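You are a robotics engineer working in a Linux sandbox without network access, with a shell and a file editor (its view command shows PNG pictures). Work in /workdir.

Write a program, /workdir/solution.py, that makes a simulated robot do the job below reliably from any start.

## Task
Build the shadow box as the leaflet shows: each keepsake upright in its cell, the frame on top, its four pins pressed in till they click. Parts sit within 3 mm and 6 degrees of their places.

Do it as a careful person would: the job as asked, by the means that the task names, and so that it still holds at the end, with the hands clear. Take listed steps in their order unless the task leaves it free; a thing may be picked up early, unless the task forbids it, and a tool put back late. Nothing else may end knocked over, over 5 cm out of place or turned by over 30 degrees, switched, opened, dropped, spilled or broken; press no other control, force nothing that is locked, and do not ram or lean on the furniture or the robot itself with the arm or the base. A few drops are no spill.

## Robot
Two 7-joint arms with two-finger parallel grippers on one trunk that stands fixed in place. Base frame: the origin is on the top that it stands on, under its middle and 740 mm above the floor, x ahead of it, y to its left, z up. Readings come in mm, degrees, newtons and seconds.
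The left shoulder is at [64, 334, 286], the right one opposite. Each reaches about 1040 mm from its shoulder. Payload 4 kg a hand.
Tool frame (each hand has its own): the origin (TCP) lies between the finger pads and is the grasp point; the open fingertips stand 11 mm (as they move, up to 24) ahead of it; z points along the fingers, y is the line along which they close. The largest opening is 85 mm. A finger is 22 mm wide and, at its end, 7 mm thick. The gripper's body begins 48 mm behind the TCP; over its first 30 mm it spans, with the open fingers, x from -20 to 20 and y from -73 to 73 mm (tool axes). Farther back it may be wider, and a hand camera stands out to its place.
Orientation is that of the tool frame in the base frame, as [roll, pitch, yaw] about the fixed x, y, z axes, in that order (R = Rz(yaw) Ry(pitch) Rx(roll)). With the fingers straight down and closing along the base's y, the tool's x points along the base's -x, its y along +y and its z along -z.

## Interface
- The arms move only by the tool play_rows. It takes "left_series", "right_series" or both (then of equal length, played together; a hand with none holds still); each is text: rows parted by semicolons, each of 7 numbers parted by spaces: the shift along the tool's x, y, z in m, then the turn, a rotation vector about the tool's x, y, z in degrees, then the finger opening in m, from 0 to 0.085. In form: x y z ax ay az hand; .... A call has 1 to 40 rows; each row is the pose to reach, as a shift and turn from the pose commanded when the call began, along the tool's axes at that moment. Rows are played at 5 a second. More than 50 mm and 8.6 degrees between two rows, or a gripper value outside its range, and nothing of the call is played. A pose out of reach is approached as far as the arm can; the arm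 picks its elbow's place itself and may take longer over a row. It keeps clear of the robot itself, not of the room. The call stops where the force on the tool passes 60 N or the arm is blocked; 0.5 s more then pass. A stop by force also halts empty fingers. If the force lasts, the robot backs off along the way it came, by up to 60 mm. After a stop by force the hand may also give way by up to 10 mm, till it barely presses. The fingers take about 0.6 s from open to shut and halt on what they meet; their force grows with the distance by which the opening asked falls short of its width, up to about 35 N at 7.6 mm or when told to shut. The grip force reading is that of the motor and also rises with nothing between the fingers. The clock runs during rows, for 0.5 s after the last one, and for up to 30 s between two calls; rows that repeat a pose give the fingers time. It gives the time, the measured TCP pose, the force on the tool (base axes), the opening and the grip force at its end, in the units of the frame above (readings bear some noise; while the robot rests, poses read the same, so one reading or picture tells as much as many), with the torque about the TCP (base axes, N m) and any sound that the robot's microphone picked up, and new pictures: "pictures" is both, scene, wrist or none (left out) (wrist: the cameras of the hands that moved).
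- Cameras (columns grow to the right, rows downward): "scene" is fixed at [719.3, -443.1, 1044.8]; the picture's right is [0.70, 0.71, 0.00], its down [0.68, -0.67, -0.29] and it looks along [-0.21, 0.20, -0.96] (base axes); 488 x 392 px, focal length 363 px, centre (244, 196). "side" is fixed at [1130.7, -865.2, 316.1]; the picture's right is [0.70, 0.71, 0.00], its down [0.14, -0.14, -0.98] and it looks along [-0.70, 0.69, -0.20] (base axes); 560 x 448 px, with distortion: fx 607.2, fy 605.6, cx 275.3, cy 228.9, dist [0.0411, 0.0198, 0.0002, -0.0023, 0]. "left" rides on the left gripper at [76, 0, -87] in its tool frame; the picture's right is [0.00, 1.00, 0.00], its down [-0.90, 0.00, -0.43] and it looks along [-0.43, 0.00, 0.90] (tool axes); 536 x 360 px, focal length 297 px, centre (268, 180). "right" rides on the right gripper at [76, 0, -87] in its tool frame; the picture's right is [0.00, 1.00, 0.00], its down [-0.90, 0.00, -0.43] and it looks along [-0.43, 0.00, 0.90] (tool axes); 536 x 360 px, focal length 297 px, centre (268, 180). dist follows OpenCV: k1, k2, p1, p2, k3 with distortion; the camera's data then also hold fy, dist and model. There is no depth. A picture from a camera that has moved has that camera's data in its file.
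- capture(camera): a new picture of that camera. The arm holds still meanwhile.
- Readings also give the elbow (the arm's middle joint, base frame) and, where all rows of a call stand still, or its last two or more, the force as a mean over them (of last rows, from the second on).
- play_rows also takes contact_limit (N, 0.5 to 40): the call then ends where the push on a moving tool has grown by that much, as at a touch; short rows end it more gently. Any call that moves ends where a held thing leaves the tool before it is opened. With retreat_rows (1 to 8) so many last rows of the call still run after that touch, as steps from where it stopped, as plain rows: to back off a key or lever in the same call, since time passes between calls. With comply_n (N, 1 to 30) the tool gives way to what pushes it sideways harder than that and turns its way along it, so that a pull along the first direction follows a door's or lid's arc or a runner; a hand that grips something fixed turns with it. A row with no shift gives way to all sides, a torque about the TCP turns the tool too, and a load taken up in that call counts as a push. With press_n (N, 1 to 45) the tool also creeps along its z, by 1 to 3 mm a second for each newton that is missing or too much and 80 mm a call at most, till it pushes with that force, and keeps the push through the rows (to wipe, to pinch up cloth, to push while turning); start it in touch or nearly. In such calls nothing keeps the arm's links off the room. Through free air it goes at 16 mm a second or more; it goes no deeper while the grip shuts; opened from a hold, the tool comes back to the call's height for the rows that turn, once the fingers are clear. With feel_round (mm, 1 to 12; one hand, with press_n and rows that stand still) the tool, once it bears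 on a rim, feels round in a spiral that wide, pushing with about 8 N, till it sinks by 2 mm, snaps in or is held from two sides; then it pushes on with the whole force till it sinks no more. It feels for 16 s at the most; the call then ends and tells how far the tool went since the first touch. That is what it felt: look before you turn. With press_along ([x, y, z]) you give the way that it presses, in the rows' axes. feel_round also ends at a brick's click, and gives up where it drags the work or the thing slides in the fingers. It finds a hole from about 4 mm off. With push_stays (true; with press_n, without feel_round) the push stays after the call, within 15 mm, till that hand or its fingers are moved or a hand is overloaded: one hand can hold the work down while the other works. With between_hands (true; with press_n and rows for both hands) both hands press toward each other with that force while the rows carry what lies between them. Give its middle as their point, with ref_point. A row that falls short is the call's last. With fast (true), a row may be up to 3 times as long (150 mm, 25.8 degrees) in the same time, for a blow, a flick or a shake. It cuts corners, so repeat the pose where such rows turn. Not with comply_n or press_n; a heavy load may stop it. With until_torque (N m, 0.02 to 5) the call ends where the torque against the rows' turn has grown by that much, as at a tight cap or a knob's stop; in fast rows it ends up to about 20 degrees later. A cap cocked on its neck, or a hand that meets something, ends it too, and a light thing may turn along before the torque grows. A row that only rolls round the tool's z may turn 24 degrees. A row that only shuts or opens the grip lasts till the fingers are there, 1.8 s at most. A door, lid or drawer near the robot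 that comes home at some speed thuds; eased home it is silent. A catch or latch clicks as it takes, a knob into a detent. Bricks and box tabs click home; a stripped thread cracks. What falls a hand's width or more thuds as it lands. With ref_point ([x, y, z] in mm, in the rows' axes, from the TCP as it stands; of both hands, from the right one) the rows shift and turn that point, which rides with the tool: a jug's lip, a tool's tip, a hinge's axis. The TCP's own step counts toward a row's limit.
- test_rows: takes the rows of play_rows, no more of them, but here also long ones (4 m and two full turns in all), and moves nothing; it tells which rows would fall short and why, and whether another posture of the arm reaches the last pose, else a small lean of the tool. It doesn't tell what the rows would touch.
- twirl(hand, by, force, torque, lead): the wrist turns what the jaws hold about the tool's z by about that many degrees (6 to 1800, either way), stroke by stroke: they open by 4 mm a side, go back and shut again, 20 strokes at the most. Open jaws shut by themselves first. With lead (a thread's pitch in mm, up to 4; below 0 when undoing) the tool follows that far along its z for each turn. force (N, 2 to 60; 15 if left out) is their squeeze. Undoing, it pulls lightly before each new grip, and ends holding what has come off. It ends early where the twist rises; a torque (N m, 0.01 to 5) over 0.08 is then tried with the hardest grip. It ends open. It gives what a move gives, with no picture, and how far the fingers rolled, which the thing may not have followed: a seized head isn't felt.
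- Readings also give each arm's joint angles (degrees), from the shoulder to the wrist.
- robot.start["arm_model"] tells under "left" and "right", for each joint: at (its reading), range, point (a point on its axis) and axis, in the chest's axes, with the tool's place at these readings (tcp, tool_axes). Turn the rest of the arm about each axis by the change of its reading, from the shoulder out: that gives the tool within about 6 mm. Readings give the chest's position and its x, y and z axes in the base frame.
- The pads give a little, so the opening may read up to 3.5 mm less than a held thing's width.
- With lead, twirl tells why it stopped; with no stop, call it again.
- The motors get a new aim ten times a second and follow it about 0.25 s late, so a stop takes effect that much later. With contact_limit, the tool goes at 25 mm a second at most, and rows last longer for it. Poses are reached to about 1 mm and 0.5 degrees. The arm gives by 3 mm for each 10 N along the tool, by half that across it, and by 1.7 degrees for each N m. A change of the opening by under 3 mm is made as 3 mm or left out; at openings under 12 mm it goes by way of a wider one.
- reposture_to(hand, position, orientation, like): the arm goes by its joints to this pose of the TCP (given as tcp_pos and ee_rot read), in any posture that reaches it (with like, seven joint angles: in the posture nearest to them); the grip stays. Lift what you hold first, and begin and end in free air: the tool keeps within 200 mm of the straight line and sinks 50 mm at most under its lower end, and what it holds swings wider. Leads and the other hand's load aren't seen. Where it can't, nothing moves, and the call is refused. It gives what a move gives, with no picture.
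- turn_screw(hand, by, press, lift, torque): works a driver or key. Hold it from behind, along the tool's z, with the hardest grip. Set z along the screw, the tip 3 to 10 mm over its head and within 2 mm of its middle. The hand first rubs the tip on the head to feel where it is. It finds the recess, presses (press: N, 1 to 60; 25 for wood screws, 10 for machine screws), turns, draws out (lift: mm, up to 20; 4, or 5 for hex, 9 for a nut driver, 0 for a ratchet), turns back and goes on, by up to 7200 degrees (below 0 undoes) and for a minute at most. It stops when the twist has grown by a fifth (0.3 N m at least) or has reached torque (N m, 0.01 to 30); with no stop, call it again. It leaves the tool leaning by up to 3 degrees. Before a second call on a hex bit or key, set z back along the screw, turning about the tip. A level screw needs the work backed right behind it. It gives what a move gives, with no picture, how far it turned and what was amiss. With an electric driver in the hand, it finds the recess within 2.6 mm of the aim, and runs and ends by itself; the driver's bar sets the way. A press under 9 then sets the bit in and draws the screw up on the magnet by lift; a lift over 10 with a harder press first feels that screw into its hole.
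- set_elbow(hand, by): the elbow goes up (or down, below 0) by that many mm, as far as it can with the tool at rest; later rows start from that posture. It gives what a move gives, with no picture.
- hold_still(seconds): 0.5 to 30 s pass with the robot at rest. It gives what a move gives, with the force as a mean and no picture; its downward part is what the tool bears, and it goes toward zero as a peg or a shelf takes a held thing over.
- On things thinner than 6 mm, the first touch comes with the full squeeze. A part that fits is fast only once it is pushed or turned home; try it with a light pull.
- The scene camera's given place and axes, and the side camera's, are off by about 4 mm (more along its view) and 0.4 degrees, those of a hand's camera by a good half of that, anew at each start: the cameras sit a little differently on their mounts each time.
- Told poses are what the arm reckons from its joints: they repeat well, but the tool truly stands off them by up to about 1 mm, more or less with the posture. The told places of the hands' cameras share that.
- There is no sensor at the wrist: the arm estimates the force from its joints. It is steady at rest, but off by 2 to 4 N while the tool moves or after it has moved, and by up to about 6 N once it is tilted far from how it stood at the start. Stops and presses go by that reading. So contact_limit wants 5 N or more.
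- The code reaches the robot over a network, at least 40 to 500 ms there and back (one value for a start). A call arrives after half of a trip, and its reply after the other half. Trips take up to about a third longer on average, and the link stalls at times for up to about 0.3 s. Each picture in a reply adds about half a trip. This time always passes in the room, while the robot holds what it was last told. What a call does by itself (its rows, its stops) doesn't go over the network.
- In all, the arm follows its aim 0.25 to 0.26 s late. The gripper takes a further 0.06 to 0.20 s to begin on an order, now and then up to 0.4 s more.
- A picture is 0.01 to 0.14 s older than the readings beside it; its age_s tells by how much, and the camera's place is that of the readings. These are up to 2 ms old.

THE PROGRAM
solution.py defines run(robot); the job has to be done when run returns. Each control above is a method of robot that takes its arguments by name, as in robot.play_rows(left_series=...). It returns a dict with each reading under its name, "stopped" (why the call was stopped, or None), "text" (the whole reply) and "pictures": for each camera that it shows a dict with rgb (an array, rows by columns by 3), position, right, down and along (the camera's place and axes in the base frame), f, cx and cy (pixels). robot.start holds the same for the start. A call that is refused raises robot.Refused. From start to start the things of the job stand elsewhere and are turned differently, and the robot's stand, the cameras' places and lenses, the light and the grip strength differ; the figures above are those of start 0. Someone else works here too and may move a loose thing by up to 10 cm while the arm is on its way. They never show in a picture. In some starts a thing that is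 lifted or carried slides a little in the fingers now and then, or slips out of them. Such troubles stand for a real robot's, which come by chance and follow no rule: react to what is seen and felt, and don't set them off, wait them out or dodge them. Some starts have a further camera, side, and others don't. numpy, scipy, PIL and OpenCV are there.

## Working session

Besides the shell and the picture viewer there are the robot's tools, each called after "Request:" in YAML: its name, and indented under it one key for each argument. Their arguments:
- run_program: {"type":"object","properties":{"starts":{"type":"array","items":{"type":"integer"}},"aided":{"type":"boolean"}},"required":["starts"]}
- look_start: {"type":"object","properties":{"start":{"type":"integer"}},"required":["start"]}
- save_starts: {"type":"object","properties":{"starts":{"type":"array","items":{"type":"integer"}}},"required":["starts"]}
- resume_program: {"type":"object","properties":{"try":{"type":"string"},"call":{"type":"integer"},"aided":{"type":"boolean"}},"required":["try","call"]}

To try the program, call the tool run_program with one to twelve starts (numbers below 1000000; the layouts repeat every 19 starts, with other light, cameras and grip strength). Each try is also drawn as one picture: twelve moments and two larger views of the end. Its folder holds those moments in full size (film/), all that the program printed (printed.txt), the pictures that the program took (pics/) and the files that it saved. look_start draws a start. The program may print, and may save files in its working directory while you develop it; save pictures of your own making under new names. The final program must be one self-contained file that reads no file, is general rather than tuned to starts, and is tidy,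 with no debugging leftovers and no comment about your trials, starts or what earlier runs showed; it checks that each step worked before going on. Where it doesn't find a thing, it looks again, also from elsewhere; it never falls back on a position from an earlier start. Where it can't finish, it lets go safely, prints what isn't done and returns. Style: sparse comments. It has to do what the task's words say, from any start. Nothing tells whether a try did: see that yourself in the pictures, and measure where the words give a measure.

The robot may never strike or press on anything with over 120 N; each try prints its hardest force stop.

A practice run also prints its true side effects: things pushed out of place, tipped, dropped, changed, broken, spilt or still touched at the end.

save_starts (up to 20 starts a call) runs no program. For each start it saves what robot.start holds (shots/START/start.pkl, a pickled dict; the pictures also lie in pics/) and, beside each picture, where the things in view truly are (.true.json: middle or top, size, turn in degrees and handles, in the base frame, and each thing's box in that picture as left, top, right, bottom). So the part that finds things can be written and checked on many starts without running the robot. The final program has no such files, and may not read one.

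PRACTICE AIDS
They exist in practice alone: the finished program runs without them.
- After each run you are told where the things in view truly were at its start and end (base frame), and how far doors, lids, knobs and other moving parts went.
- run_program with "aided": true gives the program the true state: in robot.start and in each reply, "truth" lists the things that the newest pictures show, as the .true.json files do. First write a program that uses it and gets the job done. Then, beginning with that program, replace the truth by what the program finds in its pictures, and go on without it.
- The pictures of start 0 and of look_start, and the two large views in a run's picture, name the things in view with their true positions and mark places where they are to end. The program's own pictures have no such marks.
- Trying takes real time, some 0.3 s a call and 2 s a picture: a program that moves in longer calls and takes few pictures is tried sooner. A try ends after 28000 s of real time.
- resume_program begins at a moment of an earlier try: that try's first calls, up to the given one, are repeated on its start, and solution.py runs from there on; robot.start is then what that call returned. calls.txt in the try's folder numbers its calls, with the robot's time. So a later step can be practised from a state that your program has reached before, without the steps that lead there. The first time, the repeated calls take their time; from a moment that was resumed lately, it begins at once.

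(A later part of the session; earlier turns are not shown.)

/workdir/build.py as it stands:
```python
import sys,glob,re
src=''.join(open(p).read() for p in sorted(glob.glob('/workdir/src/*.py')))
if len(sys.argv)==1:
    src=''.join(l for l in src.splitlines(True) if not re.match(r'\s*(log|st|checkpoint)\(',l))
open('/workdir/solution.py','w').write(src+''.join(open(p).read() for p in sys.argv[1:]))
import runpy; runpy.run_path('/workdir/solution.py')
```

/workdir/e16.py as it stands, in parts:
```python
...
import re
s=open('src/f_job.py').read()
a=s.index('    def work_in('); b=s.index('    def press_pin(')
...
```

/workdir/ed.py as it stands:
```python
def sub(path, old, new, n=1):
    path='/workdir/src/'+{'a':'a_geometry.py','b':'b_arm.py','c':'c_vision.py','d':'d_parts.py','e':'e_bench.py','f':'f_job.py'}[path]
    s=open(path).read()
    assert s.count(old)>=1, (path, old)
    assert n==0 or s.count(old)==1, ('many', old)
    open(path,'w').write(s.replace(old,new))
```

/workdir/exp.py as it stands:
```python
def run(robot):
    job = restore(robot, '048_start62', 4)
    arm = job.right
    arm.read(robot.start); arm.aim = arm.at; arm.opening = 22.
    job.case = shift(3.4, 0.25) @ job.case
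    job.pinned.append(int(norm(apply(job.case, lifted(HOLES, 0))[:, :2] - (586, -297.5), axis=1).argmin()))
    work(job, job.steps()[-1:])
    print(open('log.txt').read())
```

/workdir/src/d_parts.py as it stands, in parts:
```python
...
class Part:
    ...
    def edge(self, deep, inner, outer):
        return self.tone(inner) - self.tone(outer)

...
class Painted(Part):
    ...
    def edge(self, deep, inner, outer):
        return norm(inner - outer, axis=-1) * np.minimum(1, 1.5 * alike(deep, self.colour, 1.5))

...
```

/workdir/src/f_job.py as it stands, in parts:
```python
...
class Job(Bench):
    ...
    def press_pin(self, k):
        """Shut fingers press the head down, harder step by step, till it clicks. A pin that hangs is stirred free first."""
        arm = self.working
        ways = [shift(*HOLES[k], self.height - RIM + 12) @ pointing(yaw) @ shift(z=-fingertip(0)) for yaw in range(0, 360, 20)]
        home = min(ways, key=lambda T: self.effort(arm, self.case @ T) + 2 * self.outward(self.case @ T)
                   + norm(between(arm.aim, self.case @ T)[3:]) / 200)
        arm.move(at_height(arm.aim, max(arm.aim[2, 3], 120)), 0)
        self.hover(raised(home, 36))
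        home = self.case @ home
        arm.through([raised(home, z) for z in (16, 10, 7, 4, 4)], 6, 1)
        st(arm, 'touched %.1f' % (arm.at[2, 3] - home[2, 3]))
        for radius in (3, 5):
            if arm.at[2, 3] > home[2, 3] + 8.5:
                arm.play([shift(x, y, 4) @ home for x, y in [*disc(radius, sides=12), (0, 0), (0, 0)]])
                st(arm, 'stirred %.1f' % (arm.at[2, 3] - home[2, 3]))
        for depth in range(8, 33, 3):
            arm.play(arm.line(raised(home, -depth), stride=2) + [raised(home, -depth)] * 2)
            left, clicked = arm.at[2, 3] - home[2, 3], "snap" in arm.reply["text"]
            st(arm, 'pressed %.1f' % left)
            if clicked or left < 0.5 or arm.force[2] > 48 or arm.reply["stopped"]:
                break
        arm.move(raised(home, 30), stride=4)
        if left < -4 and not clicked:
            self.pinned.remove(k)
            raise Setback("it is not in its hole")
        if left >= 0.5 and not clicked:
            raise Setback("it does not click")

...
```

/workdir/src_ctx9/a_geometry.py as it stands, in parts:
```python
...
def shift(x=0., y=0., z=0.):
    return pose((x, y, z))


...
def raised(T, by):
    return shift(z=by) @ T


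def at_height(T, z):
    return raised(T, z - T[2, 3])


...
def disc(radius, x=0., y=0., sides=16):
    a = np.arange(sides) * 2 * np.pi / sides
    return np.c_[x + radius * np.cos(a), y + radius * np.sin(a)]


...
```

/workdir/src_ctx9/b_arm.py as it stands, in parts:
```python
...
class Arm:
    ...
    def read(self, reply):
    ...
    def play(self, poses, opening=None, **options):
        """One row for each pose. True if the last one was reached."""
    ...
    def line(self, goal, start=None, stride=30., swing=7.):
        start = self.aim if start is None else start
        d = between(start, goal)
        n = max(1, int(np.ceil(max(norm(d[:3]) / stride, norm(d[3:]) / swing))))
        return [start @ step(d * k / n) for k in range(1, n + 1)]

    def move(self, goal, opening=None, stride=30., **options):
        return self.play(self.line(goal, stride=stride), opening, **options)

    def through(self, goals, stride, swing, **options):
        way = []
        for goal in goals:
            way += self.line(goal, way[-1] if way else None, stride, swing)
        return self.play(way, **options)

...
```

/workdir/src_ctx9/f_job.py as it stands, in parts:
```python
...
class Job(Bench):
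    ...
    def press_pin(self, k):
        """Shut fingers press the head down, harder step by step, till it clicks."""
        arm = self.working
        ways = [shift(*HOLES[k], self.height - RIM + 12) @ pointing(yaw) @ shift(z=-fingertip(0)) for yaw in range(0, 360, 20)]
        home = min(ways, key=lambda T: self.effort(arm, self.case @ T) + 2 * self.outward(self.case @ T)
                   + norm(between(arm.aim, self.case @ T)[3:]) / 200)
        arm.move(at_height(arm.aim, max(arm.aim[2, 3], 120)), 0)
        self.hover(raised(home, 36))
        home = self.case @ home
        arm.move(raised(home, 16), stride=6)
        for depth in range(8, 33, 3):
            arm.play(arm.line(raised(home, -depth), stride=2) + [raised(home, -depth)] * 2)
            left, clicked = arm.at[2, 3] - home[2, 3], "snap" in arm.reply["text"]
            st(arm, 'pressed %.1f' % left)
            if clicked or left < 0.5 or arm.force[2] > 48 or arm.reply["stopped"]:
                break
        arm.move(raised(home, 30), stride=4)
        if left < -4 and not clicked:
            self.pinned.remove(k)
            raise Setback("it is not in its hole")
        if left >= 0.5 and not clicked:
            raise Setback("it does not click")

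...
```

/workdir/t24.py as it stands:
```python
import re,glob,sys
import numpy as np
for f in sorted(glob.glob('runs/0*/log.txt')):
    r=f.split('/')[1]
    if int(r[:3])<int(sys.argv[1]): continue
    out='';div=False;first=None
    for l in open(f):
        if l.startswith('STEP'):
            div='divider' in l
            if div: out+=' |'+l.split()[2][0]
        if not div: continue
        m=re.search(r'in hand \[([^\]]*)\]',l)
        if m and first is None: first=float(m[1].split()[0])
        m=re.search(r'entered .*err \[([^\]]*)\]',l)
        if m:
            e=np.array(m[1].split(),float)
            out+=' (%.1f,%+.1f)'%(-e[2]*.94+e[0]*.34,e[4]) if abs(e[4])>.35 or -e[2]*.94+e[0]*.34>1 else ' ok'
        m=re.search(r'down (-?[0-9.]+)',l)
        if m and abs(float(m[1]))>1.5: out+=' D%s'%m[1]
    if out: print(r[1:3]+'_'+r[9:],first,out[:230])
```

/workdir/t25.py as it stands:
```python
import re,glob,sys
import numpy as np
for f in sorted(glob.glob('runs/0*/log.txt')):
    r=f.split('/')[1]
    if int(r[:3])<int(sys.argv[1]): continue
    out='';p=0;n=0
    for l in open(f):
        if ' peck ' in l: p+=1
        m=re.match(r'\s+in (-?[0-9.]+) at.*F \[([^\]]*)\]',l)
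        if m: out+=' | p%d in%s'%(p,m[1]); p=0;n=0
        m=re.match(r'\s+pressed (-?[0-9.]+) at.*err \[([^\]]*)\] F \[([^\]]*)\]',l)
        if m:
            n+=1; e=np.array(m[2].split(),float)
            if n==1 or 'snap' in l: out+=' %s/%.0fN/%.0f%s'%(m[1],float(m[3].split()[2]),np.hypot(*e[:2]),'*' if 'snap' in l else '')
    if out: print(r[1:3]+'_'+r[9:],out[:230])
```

Request:
resume_program:
  try: "048_start62"
  call: 450

```text
start 62: the program ran to its end; ended at 896 s after 17 calls; force stops 0; side effects: none; picture: runs/057_start62/film.png
truly, at the start (base frame, mm): keepsake case middle [496.0, -219.0, 18.0], turned -1.0 degrees; lighthouse tile middle [248.0, -205.0, 19.0], turned -3.0 degrees; star tile middle [333.0, -128.0, 17.0], turned 0.0 degrees; boat tile middle [165.0, -299.0, 18.0], turned 103.0 degrees; compass tile middle [138.0, -103.0, 17.0], turned -22.0 degrees; heart tile middle [333.0, -282.0, 18.0], turned 2.0 degrees; bottle tile middle [248.0, -128.0, 18.0], turned -2.0 degrees; house tile middle [248.0, -282.0, 18.0], turned 1.0 degrees; photo tile middle [333.0, -205.0, 17.0], turned -3.0 degrees; spool tile middle [117.0, -198.0, 19.0], turned 38.0 degrees; long divider middle [751.0, -328.0, 17.0], turned 1.0 degrees; short divider middle [750.0, -262.0, 17.0], turned 1.0 degrees; long divider middle [750.0, -295.0, 17.0], turned 1.0 degrees; short divider middle [749.0, -229.0, 17.0], turned 1.0 degrees; glazed frame middle [747.0, -118.0, 20.0], turned 1.0 degrees; corner pin middle [182.0, -238.0, 15.0], turned -174.0 degrees
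truly, at the end (base frame, mm): keepsake case middle [497.0, -218.0, 18.0], turned 0.0 degrees; lighthouse tile middle [438.0, -168.0, 17.0], turned 0.0 degrees; star tile middle [498.0, -168.0, 15.0], turned 0.0 degrees; boat tile middle [555.0, -168.0, 16.0], turned 0.0 degrees; compass tile middle [439.0, -219.0, 15.0], turned 0.0 degrees; heart tile middle [497.0, -218.0, 16.0], turned 0.0 degrees; bottle tile middle [555.0, -219.0, 16.0], turned 0.0 degrees; house tile middle [439.0, -270.0, 16.0], turned 0.0 degrees; photo tile middle [498.0, -269.0, 15.0], turned 0.0 degrees; spool tile middle [555.0, -269.0, 18.0], turned 0.0 degrees; long divider middle [497.0, -244.0, 19.0], turned 0.0 degrees; short divider middle [527.0, -218.0, 19.0], turned 90.0 degrees; long divider middle [497.0, -193.0, 19.0], turned 0.0 degrees; short divider middle [468.0, -218.0, 19.0], turned 90.0 degrees; glazed frame middle [497.0, -218.0, 41.0], turned 0.0 degrees; corner pin middle [182.0, -241.0, 15.0], turned -86.0 degrees
The shadow box is built.
STEP a pin 862.90
  elbow right [ 24.9  44.7  41.3  85.9 -35.1  63.1   9.4]
    #0 press_pin/hover r call 400
  case moved [-0.23  0.07 -0.07 -0.37] 0.99 59.53 [0.09 0.17 0.07]
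   touched 12.3 at [ 589.  -297.7   95.6] err [ 3.3 -1.1 -8.3  0.3  0.8  0.1] F [ 0.  -0.7 12.5] w 0.00  
   stirred 7.1 at [ 586.3 -297.4   90.4] err [ 0.6 -0.5 -3.1  0.2  0.3  0.1] F [-0.3 -0.1  5.6] w 0.00  
   pressed 6.2 at [ 588.1 -296.3   89.5] err [  1.9  -2.1 -14.2   0.3   0.6   0.1] F [-4.9  0.5 23.8] w 0.00  
   pressed 6.0 at [ 588.3 -296.5   89.3] err [  2.2  -2.  -17.    0.4   0.8   0.1] F [-5.7  0.9 28.6] w 0.00  
   pressed 5.8 at [ 588.6 -296.6   89.1] err [  2.5  -2.  -19.8   0.4   0.8   0.1] F [-7.7  0.8 33.5] w 0.00  
   pressed 5.3 at [ 588.9 -296.4   88.6] err [  2.7  -2.3 -22.3   0.4   0.8   0.1] F [-9.3  1.1 37.2] w 0.00  
   pressed 4.5 at [ 589.3 -295.6   87.8] err [  2.8  -3.2 -24.5   0.4   0.9   0.2] F [-10.2   0.7  41.7] w 0.00  
   pressed 3.7 at [ 589.4 -295.2   87. ] err [  2.8  -3.6 -26.7   0.5   0.9   0.1] F [-11.2   2.   44.3] w 0.00  
   pressed -0.8 at [ 588.2 -293.5   82.5] err [  1.   -4.8 -25.2   0.6   0.7  -0.1] F [-13.5   3.   44.2] w 0.00  ['heard: snap']
    cp 0 call 410
```

```bash
cd /workdir && cat > e17.py <<'EOF'
from ed import sub
sub('f', '''        for depth in range(8, 33, 3):
            arm.play(arm.line(raised(home, -depth), stride=2) + [raised(home, -depth)] * 2)
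''', '''        for depth in range(2, 33, 3):
            drift = np.clip((arm.at - home)[:2, 3] - arm.force[:2] / 5, -2, 2)
            goal = shift(*-drift) @ at_height(arm.aim, home[2, 3] - depth)
            arm.play(arm.line(goal, stride=2) + [goal] * 2)
''')
EOF
python3 e17.py && python3 build.py dev.py exp.py
```

```text
(no output)
```

Request:
resume_program:
  try: "048_start62"
  call: 450

```text
start 62: the program ran to its end; ended at 893 s after 15 calls; force stops 0; side effects: none; picture: runs/058_start62/film.png
truly, at the start (base frame, mm): keepsake case middle [496.0, -219.0, 18.0], turned -1.0 degrees; lighthouse tile middle [248.0, -205.0, 19.0], turned -3.0 degrees; star tile middle [333.0, -128.0, 17.0], turned 0.0 degrees; boat tile middle [165.0, -299.0, 18.0], turned 103.0 degrees; compass tile middle [138.0, -103.0, 17.0], turned -22.0 degrees; heart tile middle [333.0, -282.0, 18.0], turned 2.0 degrees; bottle tile middle [248.0, -128.0, 18.0], turned -2.0 degrees; house tile middle [248.0, -282.0, 18.0], turned 1.0 degrees; photo tile middle [333.0, -205.0, 17.0], turned -3.0 degrees; spool tile middle [117.0, -198.0, 19.0], turned 38.0 degrees; long divider middle [751.0, -328.0, 17.0], turned 1.0 degrees; short divider middle [750.0, -262.0, 17.0], turned 1.0 degrees; long divider middle [750.0, -295.0, 17.0], turned 1.0 degrees; short divider middle [749.0, -229.0, 17.0], turned 1.0 degrees; glazed frame middle [747.0, -118.0, 20.0], turned 1.0 degrees; corner pin middle [182.0, -238.0, 15.0], turned -174.0 degrees
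truly, at the end (base frame, mm): keepsake case middle [495.0, -216.0, 18.0], turned -1.0 degrees; lighthouse tile middle [437.0, -165.0, 17.0], turned -1.0 degrees; star tile middle [496.0, -166.0, 15.0], turned -1.0 degrees; boat tile middle [554.0, -167.0, 16.0], turned -1.0 degrees; compass tile middle [436.0, -215.0, 15.0], turned -1.0 degrees; heart tile middle [495.0, -215.0, 16.0], turned -1.0 degrees; bottle tile middle [553.0, -217.0, 16.0], turned -1.0 degrees; house tile middle [436.0, -266.0, 16.0], turned -1.0 degrees; photo tile middle [495.0, -267.0, 15.0], turned 0.0 degrees; spool tile middle [552.0, -267.0, 18.0], turned -1.0 degrees; long divider middle [494.0, -241.0, 19.0], turned -1.0 degrees; short divider middle [525.0, -216.0, 19.0], turned 89.0 degrees; long divider middle [495.0, -190.0, 19.0], turned -1.0 degrees; short divider middle [466.0, -215.0, 19.0], turned 89.0 degrees; glazed frame middle [496.0, -217.0, 41.0], turned -1.0 degrees; corner pin middle [182.0, -241.0, 15.0], turned -86.0 degrees
The shadow box is built.
STEP a pin 862.90
  elbow right [ 24.7  44.7  41.   86.  -34.9  62.9   9.6]
    #0 press_pin/hover r call 400
  case moved [-0.25 -0.05  0.02 -0.35] 1.00 58.00 [0.09 0.17 0.07]
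   touched 12.2 at [ 589.  -297.4   95.6] err [ 3.1 -1.5 -8.2  0.3  0.5  0.3] F [-0.4  0.2 12.8] w 0.00  
   stirred 7.2 at [ 587.3 -297.    90.6] err [ 1.4 -1.3 -3.2  0.2  0.1  0.2] F [-0.1  0.8  6.1] w 0.00  
   pressed 6.7 at [ 586.5 -296.8   90.1] err [ 2.  -2.3 -8.7  0.4  0.4  0.2] F [-0.6  1.  15.4] w 0.00  
   pressed 6.6 at [ 586.3 -296.8   90. ] err [  2.6  -3.3 -11.6   0.4   0.5   0.2] F [-0.7  1.8 18.4] w 0.00  
   pressed 6.5 at [ 586.2 -296.9   89.9] err [  3.2  -4.  -14.5   0.6   0.6   0.1] F [-1.5  2.3 23.2] w 0.00  
   pressed 6.3 at [ 586.5 -296.9   89.7] err [  4.2  -4.8 -17.3   0.6   1.    0. ] F [-1.6  2.4 27.7] w 0.00  
   pressed -0.2 at [ 583.4 -294.2   83.2] err [  1.5  -7.  -13.8   0.7   0.6  -0.1] F [-0.2  4.9 22.1] w 0.00  ['heard: snap']
    cp 0 call 408
```

```bash
cd /workdir && cat > e18.py <<'EOF'
s=open('src/f_job.py').read()
a=s.index("        arm.through([raised(home, z) for z in (16, 10"); b=s.index("            left, clicked = arm.at")
s=s[:a]+'''        arm.move(raised(home, 16), stride=6)
        left = 0.
        for depth in (-4, *range(-4, 33, 3)):
            drift = np.clip((arm.at - home)[:2, 3] - arm.force[:2] / 5, -2, 2)
            goal = shift(*-drift) @ at_height(arm.aim, home[2, 3] - depth)
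            stirring = [shift(x, y) @ goal for x, y in disc(3, sides=12) if left > 6]
            arm.play(arm.line(goal, stride=2) + stirring + [goal] * 2)
'''+s[b:]
s=s.replace("A pin that hangs is stirred free first.","They stir a pin that hangs on an edge.")
open('src/f_job.py','w').write(s)
EOF
python3 e18.py && python3 build.py dev.py exp.py
```

```text
(no output)
```

Request:
resume_program:
  try: "048_start62"
  call: 450

```text
start 62: the program ran to its end; ended at 899 s after 18 calls; force stops 0; side effects: none; picture: runs/059_start62/film.png
truly, at the start (base frame, mm): keepsake case middle [496.0, -219.0, 18.0], turned -1.0 degrees; lighthouse tile middle [248.0, -205.0, 19.0], turned -3.0 degrees; star tile middle [333.0, -128.0, 17.0], turned 0.0 degrees; boat tile middle [165.0, -299.0, 18.0], turned 103.0 degrees; compass tile middle [138.0, -103.0, 17.0], turned -22.0 degrees; heart tile middle [333.0, -282.0, 18.0], turned 2.0 degrees; bottle tile middle [248.0, -128.0, 18.0], turned -2.0 degrees; house tile middle [248.0, -282.0, 18.0], turned 1.0 degrees; photo tile middle [333.0, -205.0, 17.0], turned -3.0 degrees; spool tile middle [117.0, -198.0, 19.0], turned 38.0 degrees; long divider middle [751.0, -328.0, 17.0], turned 1.0 degrees; short divider middle [750.0, -262.0, 17.0], turned 1.0 degrees; long divider middle [750.0, -295.0, 17.0], turned 1.0 degrees; short divider middle [749.0, -229.0, 17.0], turned 1.0 degrees; glazed frame middle [747.0, -118.0, 20.0], turned 1.0 degrees; corner pin middle [182.0, -238.0, 15.0], turned -174.0 degrees
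truly, at the end (base frame, mm): keepsake case middle [495.0, -216.0, 18.0], turned -1.0 degrees; lighthouse tile middle [437.0, -165.0, 17.0], turned -1.0 degrees; star tile middle [496.0, -166.0, 15.0], turned -1.0 degrees; boat tile middle [554.0, -167.0, 16.0], turned -1.0 degrees; compass tile middle [437.0, -215.0, 15.0], turned -1.0 degrees; heart tile middle [495.0, -215.0, 16.0], turned -1.0 degrees; bottle tile middle [554.0, -217.0, 16.0], turned -1.0 degrees; house tile middle [437.0, -267.0, 16.0], turned -1.0 degrees; photo tile middle [495.0, -267.0, 15.0], turned 0.0 degrees; spool tile middle [553.0, -267.0, 18.0], turned -1.0 degrees; long divider middle [495.0, -242.0, 19.0], turned -1.0 degrees; short divider middle [525.0, -217.0, 19.0], turned 89.0 degrees; long divider middle [496.0, -191.0, 19.0], turned -1.0 degrees; short divider middle [466.0, -216.0, 19.0], turned 89.0 degrees; glazed frame middle [496.0, -216.0, 41.0], turned -1.0 degrees; corner pin middle [182.0, -241.0, 15.0], turned -86.0 degrees
The shadow box is built.
STEP a pin 862.90
  elbow right [ 24.7  44.9  41.1  85.5 -34.8  63.5   8.9]
    #0 press_pin/hover r call 400
  case moved [-0.11 -0.09 -0.01 -0.35] 1.00 58.00 [0.09 0.18 0.07]
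   pressed 12.3 at [ 589.5 -298.2   95.7] err [ 3.1 -1.7 -8.3  0.4  0.6  0. ] F [-0.6 -0.2 12.6] w 0.00  
   pressed 6.8 at [ 584.8 -298.4   90.2] err [ 0.8 -0.2 -2.8  0.2  0.1  0. ] F [-0.8  0.1  5.3] w 0.00  
   pressed 5.7 at [ 585.4 -296.5   89.1] err [ 0.2 -1.3 -4.7  0.3  0.1  0. ] F [-1.   1.4  7.4] w 0.00  
   pressed 5.7 at [ 585.9 -296.8   89.1] err [ 0.4 -2.  -7.7  0.3  0.1  0. ] F [-2.6  1.8 12.6] w 0.00  
   pressed 5.5 at [ 586.2 -297.1   88.9] err [  1.2  -2.7 -10.5   0.4   0.3   0. ] F [-2.4  1.8 16.8] w 0.00  
   pressed 4.1 at [ 585.6 -297.2   87.5] err [  1.5  -3.  -12.1   0.5   0.4  -0.1] F [-2.8  2.1 19.7] w 0.00  
   pressed 3.9 at [ 585.7 -297.3   87.3] err [  2.1  -3.3 -14.9   0.6   0.6  -0.1] F [-3.2  2.5 24.6] w 0.00  
   pressed 3.6 at [ 586.1 -297.7   87. ] err [  3.2  -3.2 -17.6   0.6   0.7  -0.1] F [-3.8  2.3 27.6] w 0.00  
   pressed -0.8 at [ 584.7 -296.    82.6] err [  2.5  -4.4 -16.2   0.7   0.6  -0.1] F [-2.9  3.7 26.6] w 0.00  ['heard: snap']
    cp 0 call 411
```

```bash
cd /workdir && python3 - <<'EOF'
from ed import sub
sub('f', '''            if clicked or left < 0.5 or arm.force[2] > 48''', '''            if clicked or (left < 0.5 and depth > 7) or arm.force[2] > 48''')
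EOF
python3 build.py dev.py; cat rs.py
```

```text
import sys,glob,re
for d in sorted(glob.glob('/workdir/runs/'+sys.argv[1]+'*')):
    L=open(d+'/log.txt').read().split('\n')
    cps=[l for l in L if l.startswith('    cp')]
    print('==',d.split('/')[-1],cps[-1].strip() if cps else '',[l for l in L if l.startswith('STEP')][-1].split()[-1])
    last=None;n=0
    for i,l in enumerate(L):
        if l.startswith('SETBACK'):
            if l!=last: print('  ',i,l[8:130])
            last=l
```

Request:
run_program:
  starts: [70,71]

```text
start 70: the program ran to its end; ended at 1524 s after 856 calls; force stops 0; side effects: none; picture: runs/060_start70/film.png
truly, at the start (base frame, mm): keepsake case middle [497.0, -186.0, 18.0], turned -4.0 degrees; lighthouse tile middle [248.0, -205.0, 19.0], turned -3.0 degrees; star tile middle [333.0, -128.0, 17.0], turned 0.0 degrees; boat tile middle [155.0, -295.0, 18.0], turned 30.0 degrees; compass tile middle [105.0, -78.0, 14.0], turned 24.0 degrees; heart tile middle [333.0, -282.0, 18.0], turned 2.0 degrees; bottle tile middle [209.0, 47.0, 10.0], turned -91.0 degrees; house tile middle [248.0, -282.0, 18.0], turned 1.0 degrees; photo tile middle [333.0, -205.0, 17.0], turned -3.0 degrees; spool tile middle [163.0, -205.0, 20.0], turned 0.0 degrees; long divider middle [752.0, -331.0, 17.0], turned 3.0 degrees; short divider middle [749.0, -265.0, 17.0], turned 3.0 degrees; long divider middle [750.0, -298.0, 17.0], turned 3.0 degrees; short divider middle [747.0, -232.0, 17.0], turned 3.0 degrees; glazed frame middle [741.0, -121.0, 20.0], turned 3.0 degrees; corner pin middle [168.0, -84.0, 15.0], turned -102.0 degrees
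truly, at the end (base frame, mm): keepsake case middle [499.0, -195.0, 18.0], turned -2.0 degrees; lighthouse tile middle [443.0, -142.0, 17.0], turned -3.0 degrees; star tile middle [502.0, -145.0, 15.0], turned -2.0 degrees; boat tile middle [559.0, -147.0, 16.0], turned -2.0 degrees; compass tile middle [441.0, -193.0, 15.0], turned -2.0 degrees; heart tile middle [498.0, -194.0, 16.0], turned -2.0 degrees; bottle tile middle [558.0, -197.0, 16.0], turned -2.0 degrees; house tile middle [439.0, -244.0, 16.0], turned -2.0 degrees; photo tile middle [497.0, -245.0, 15.0], turned -2.0 degrees; spool tile middle [556.0, -247.0, 18.0], turned -2.0 degrees; long divider middle [499.0, -220.0, 19.0], turned -2.0 degrees; short divider middle [529.0, -196.0, 19.0], turned 88.0 degrees; long divider middle [500.0, -169.0, 19.0], turned -2.0 degrees; short divider middle [470.0, -193.0, 19.0], turned 88.0 degrees; glazed frame middle [500.0, -194.0, 41.0], turned -2.0 degrees; corner pin middle [595.0, -117.0, 44.0], turned -30.0 degrees
the frame: it does not sit in the case
the frame: it does not sit in the case
a pin: it does not go into its hole
a pin: it is out of reach
a pin: it is out of reach
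The shadow box is built.

start 71: the program ran to its end; ended at 1210 s after 682 calls; force stops 0; side effects: none; picture: runs/060_start71/film.png
truly, at the start (base frame, mm): keepsake case middle [518.0, -219.0, 18.0], turned 90.0 degrees; lighthouse tile middle [248.0, -205.0, 19.0], turned -3.0 degrees; star tile middle [333.0, -128.0, 17.0], turned 0.0 degrees; boat tile middle [163.0, -282.0, 18.0], turned 3.0 degrees; compass tile middle [227.0, -131.0, 17.0], turned -49.0 degrees; heart tile middle [333.0, -282.0, 18.0], turned 2.0 degrees; bottle tile middle [170.0, 28.0, 10.0], turned 102.0 degrees; house tile middle [248.0, -282.0, 18.0], turned 1.0 degrees; photo tile middle [333.0, -205.0, 17.0], turned -3.0 degrees; spool tile middle [118.0, -198.0, 19.0], turned -154.0 degrees; long divider middle [748.0, -326.0, 17.0], turned 0.0 degrees; short divider middle [748.0, -260.0, 17.0], turned 0.0 degrees; long divider middle [748.0, -293.0, 17.0], turned 0.0 degrees; short divider middle [748.0, -227.0, 17.0], turned 0.0 degrees; glazed frame middle [745.0, -91.0, 20.0], turned 7.0 degrees; corner pin middle [173.0, -52.0, 27.0], turned -90.0 degrees
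truly, at the end (base frame, mm): keepsake case middle [510.0, -211.0, 18.0], turned 89.0 degrees; lighthouse tile middle [458.0, -268.0, 17.0], turned 89.0 degrees; star tile middle [460.0, -210.0, 15.0], turned 89.0 degrees; boat tile middle [460.0, -151.0, 16.0], turned 90.0 degrees; compass tile middle [509.0, -270.0, 15.0], turned 89.0 degrees; heart tile middle [511.0, -210.0, 16.0], turned 89.0 degrees; bottle tile middle [510.0, -152.0, 16.0], turned 89.0 degrees; house tile middle [559.0, -271.0, 16.0], turned 89.0 degrees; photo tile middle [562.0, -212.0, 15.0], turned 89.0 degrees; spool tile middle [562.0, -152.0, 18.0], turned 89.0 degrees; long divider middle [485.0, -210.0, 19.0], turned -91.0 degrees; short divider middle [511.0, -181.0, 19.0], turned -1.0 degrees; long divider middle [536.0, -211.0, 19.0], turned -91.0 degrees; short divider middle [510.0, -240.0, 19.0], turned -1.0 degrees; glazed frame middle [510.0, -211.0, 41.0], turned 89.0 degrees; corner pin middle [431.0, -116.0, 44.0], turned 94.0 degrees
the frame: it does not sit in the case
The shadow box is built.
```

```bash
cd /workdir; for r in 70 71; do awk '/STEP the frame/{n++} n>=1' runs/060_start$r/log.txt | grep -v "test_rows\|elbow" | cut -c1-190 | awk '/STEP a pin/{exit} {print}'; done; python3 t25.py 60; python3 t24.py 60; grep -h "leant\|crack" runs/060*/trace.txt | cut -c1-250
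```

```text
STEP the frame 760.50
    #71 find_frame/scan r call 399
frame [ 740.6 -125.2   27.     3.6    0. ] 0.86
    #72 find_frame/look_at r call 401
frame [ 740.8 -124.6   27.7    3.6    0.1] 0.89
  plan right 0.19 0 16
    #73 take_frame r call 404
   gripped at [740.1 -45.9  43.2] err [ 0.   0.5 -0.6 -0.2  0.1  0.1] F [-0.4 -1.5  1.3] w 16.00  
    #74 fit_frame/hover r call 410
  in hand [-0.06  0.54  0.18 -0.1  -1.13 -0.02] 0.87 46.32 16.00
  case moved [ 0.34 -0.62 -0.18  0.04] 0.81 71.07 [0.04 0.08 0.04]
   down at [ 503.  -115.3   64.9] err [ 2.  -1.5 -2.  -0.6 -0.1 -0.2] F [1.4 1.5 2.2] w 16.00  
    #75 fit_frame/look_at r call 416
  frame on [-3.62 -2.57 12.13  3.65 -0.11  0.18] 0.59 [42.73 43.14 53.46 53.05]
SETBACK the frame it does not sit in the case 
   recover at [ 456.3 -194.7  181.9] err [ 0.5 -1.   0.1  0.   0.1 -0. ] F [-0.7 -1.7 -1.1] w 85.30  
STEP the frame 802.80
    #76 find_frame/scan r call 421
frame [ 495.4 -196.8   46.1  178.3    0. ] 0.87
    #77 find_frame/look_at r call 423
frame [ 496.  -195.5   47.8  178.3    0.1] 0.87
  plan right 0.27 0 16
    #78 take_frame r call 426
   gripped at [ 503.3 -117.1   63.3] err [ 0.3  0.4 -0.1  0.3  0.2 -0. ] F [-0.5  1.1  1.6] w 16.00  
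    #79 fit_frame/hover r call 432
  in hand [ 1.02 -0.5   0.25  0.19  1.87 -0.06] 0.90 46.00 16.00
  case moved [ 1.49 -1.79  0.14  0.31] 0.81 67.86 [0.04 0.08 0.04]
   down at [ 504.8 -118.2   63.6] err [ 1.4 -0.4 -0.7 -0.2  0.1  0. ] F [ 0.5 -0.1  2.5] w 16.00  
    #80 fit_frame/look_at r call 438
  frame on [-4.55 -2.74 11.74  2.87 -0.1   0.11] 0.58 [43.64 43.97 52.07 51.74]
SETBACK the frame it does not sit in the case 
   recover at [ 457.4 -197.6  180.8] err [ 0.1 -0.2  0.9 -0.1  0.1 -0.1] F [ 1.2 -0.8 -0.7] w 85.30  
STEP the frame 839.30
    #81 find_frame/scan r call 443
frame [ 496.6 -199.4   46.7  178.4    0. ] 0.88
    #82 find_frame/look_at r call 445
frame [ 496.8 -198.3   47.4  178.5    0. ] 0.87
  plan right 1.00 1 16
    #83 take_frame r call 449
   gripped at [ 588.5 -195.8   63.2] err [ 0.7  0.1 -1.1 -0.   0.1  0.1] F [-3.9 -1.6  3.2] w 16.00  
    #84 fit_frame/hover r call 455
  in hand [ 0.75  0.41  0.3  -1.99  0.69  0.11] 0.88 38.00 16.00
  case moved [ 1.23 -0.63 -0.02  0.05] 0.98 91.44 [0.13 0.03 0.03]
   down at [ 589.7 -194.    63.4] err [ 1.3  0.8 -2.   0.2 -0.2 -0. ] F [0.  0.4 2.8] w 16.00  
    #85 fit_frame/look_at r call 461
  frame on [ 1.19  0.22 11.87 -0.02 -0.05  0.  ] 0.87 [47.91 48.08 48.03 47.86]
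    cp 4 call 461
STEP the frame 808.80
    #78 find_frame/scan r call 444
frame [744.1 -95.8  26.6   7.5   0. ] 0.88
    #79 find_frame/look_at r call 446
frame [744.3 -94.9  26.8   7.6   0.1] 0.87
  plan right 0.91 0 16
    #80 take_frame r call 449
   gripped at [738.9 -16.2  42.6] err [ 0.4  0.3 -0.4  0.   0.3 -0.1] F [-0.4 -1.   2.3] w 16.00  
    #81 fit_frame/hover r call 457
  in hand [ 0.14  0.58  0.36 -0.51 -2.31 -0.16] 0.91 49.00 16.00
  case moved [ 0.35  0.15 -0.15  0.48] 0.95 80.11 [0.04 0.08 0.04]
   down at [ 431.4 -213.4   63.5] err [ 0.5  0.2 -1.1 -0.4  0.2 -0.2] F [-1.9  0.2  4.2] w 16.00  
    #82 fit_frame/look_at r call 463
  frame on [ 9.19 -0.91 12.26  0.   -0.01 -1.53] 0.88 [47.88 47.84 47.85 47.9 ]
SETBACK the frame it does not sit in the case 
   recover at [ 510.5 -257.4  181.2] err [-0.4  0.3  0.1  0.   0.1 -0.1] F [-0.2 -1.7 -0.1] w 84.80  
STEP the frame 857.50
    #83 find_frame/scan r call 469
frame [ 510.6 -210.8   48.2   88.8    0. ] 0.88
    #84 find_frame/look_at r call 471
frame [ 511.  -208.9   47.8   88.9    0.1] 0.90
  plan right 0.02 0 16
    #85 take_frame r call 476
   gripped at [ 590.  -214.9   63.9] err [-0.4 -0.7 -0.1 -0.2 -0.1 -0.1] F [-2.4  1.3  1.2] w 16.00  
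    #86 fit_frame/hover r call 482
  in hand [ 1.15 -0.51  0.33  0.6   2.17 -0.17] 0.91 48.00 16.00
  case moved [-0.25 -0.03  0.53 -1.62] 0.36 29.21 [0.28 0.17 0.16]
    #87 regain_case/look_at r call 484
  case moved [ 7.62 -0.62  0.67 -1.54] 0.99 131.00 [0.09 0.05 0.04]
    #88 fit_frame/hover r call 486
  in hand [ 0.3  -0.08  0.07  0.19  0.44 -0.07] 0.90 46.00 16.00
  case moved [ 0.05  0.13 -0.32 -0.04] 0.91 100.40 [0.03 0.07 0.04]
   down at [ 588.7 -218.    63.9] err [ 0.2 -0.7 -0.9 -0.3  0.1  0. ] F [ 0.5 -1.4  0.1] w 16.00  
    #89 fit_frame/look_at r call 492
  frame on [-1.88  0.43 12.2   0.02  0.1   0.19] 0.89 [48.3  47.96 48.01 48.35]
    cp 4 call 492
60_70  | p1 in11.8 5.9/5N/1 -0.4/11N/2* | p27 in8.5 7.0/6N/1 -0.7/16N/2* | p1 in7.9 7.0/6N/1 -0.8/16N/3* | p1 in11.8 6.3/6N/0 -0.8/12N/2*
60_71  | p1 in11.4 7.0/6N/1 -1.1/20N/3* | p1 in6.7 7.5/6N/1 -0.5/23N/6* | p1 in11.0 6.1/6N/0 -0.9/15N/2* | p1 in11.5 7.0/6N/1 -0.8/20N/3*
60_70 1.26  |l ok |l ok |s ok |s ok
60_71 1.37  |l ok |l ok |s (1.8,-0.7) (2.1,-0.5) ok |s ok
```

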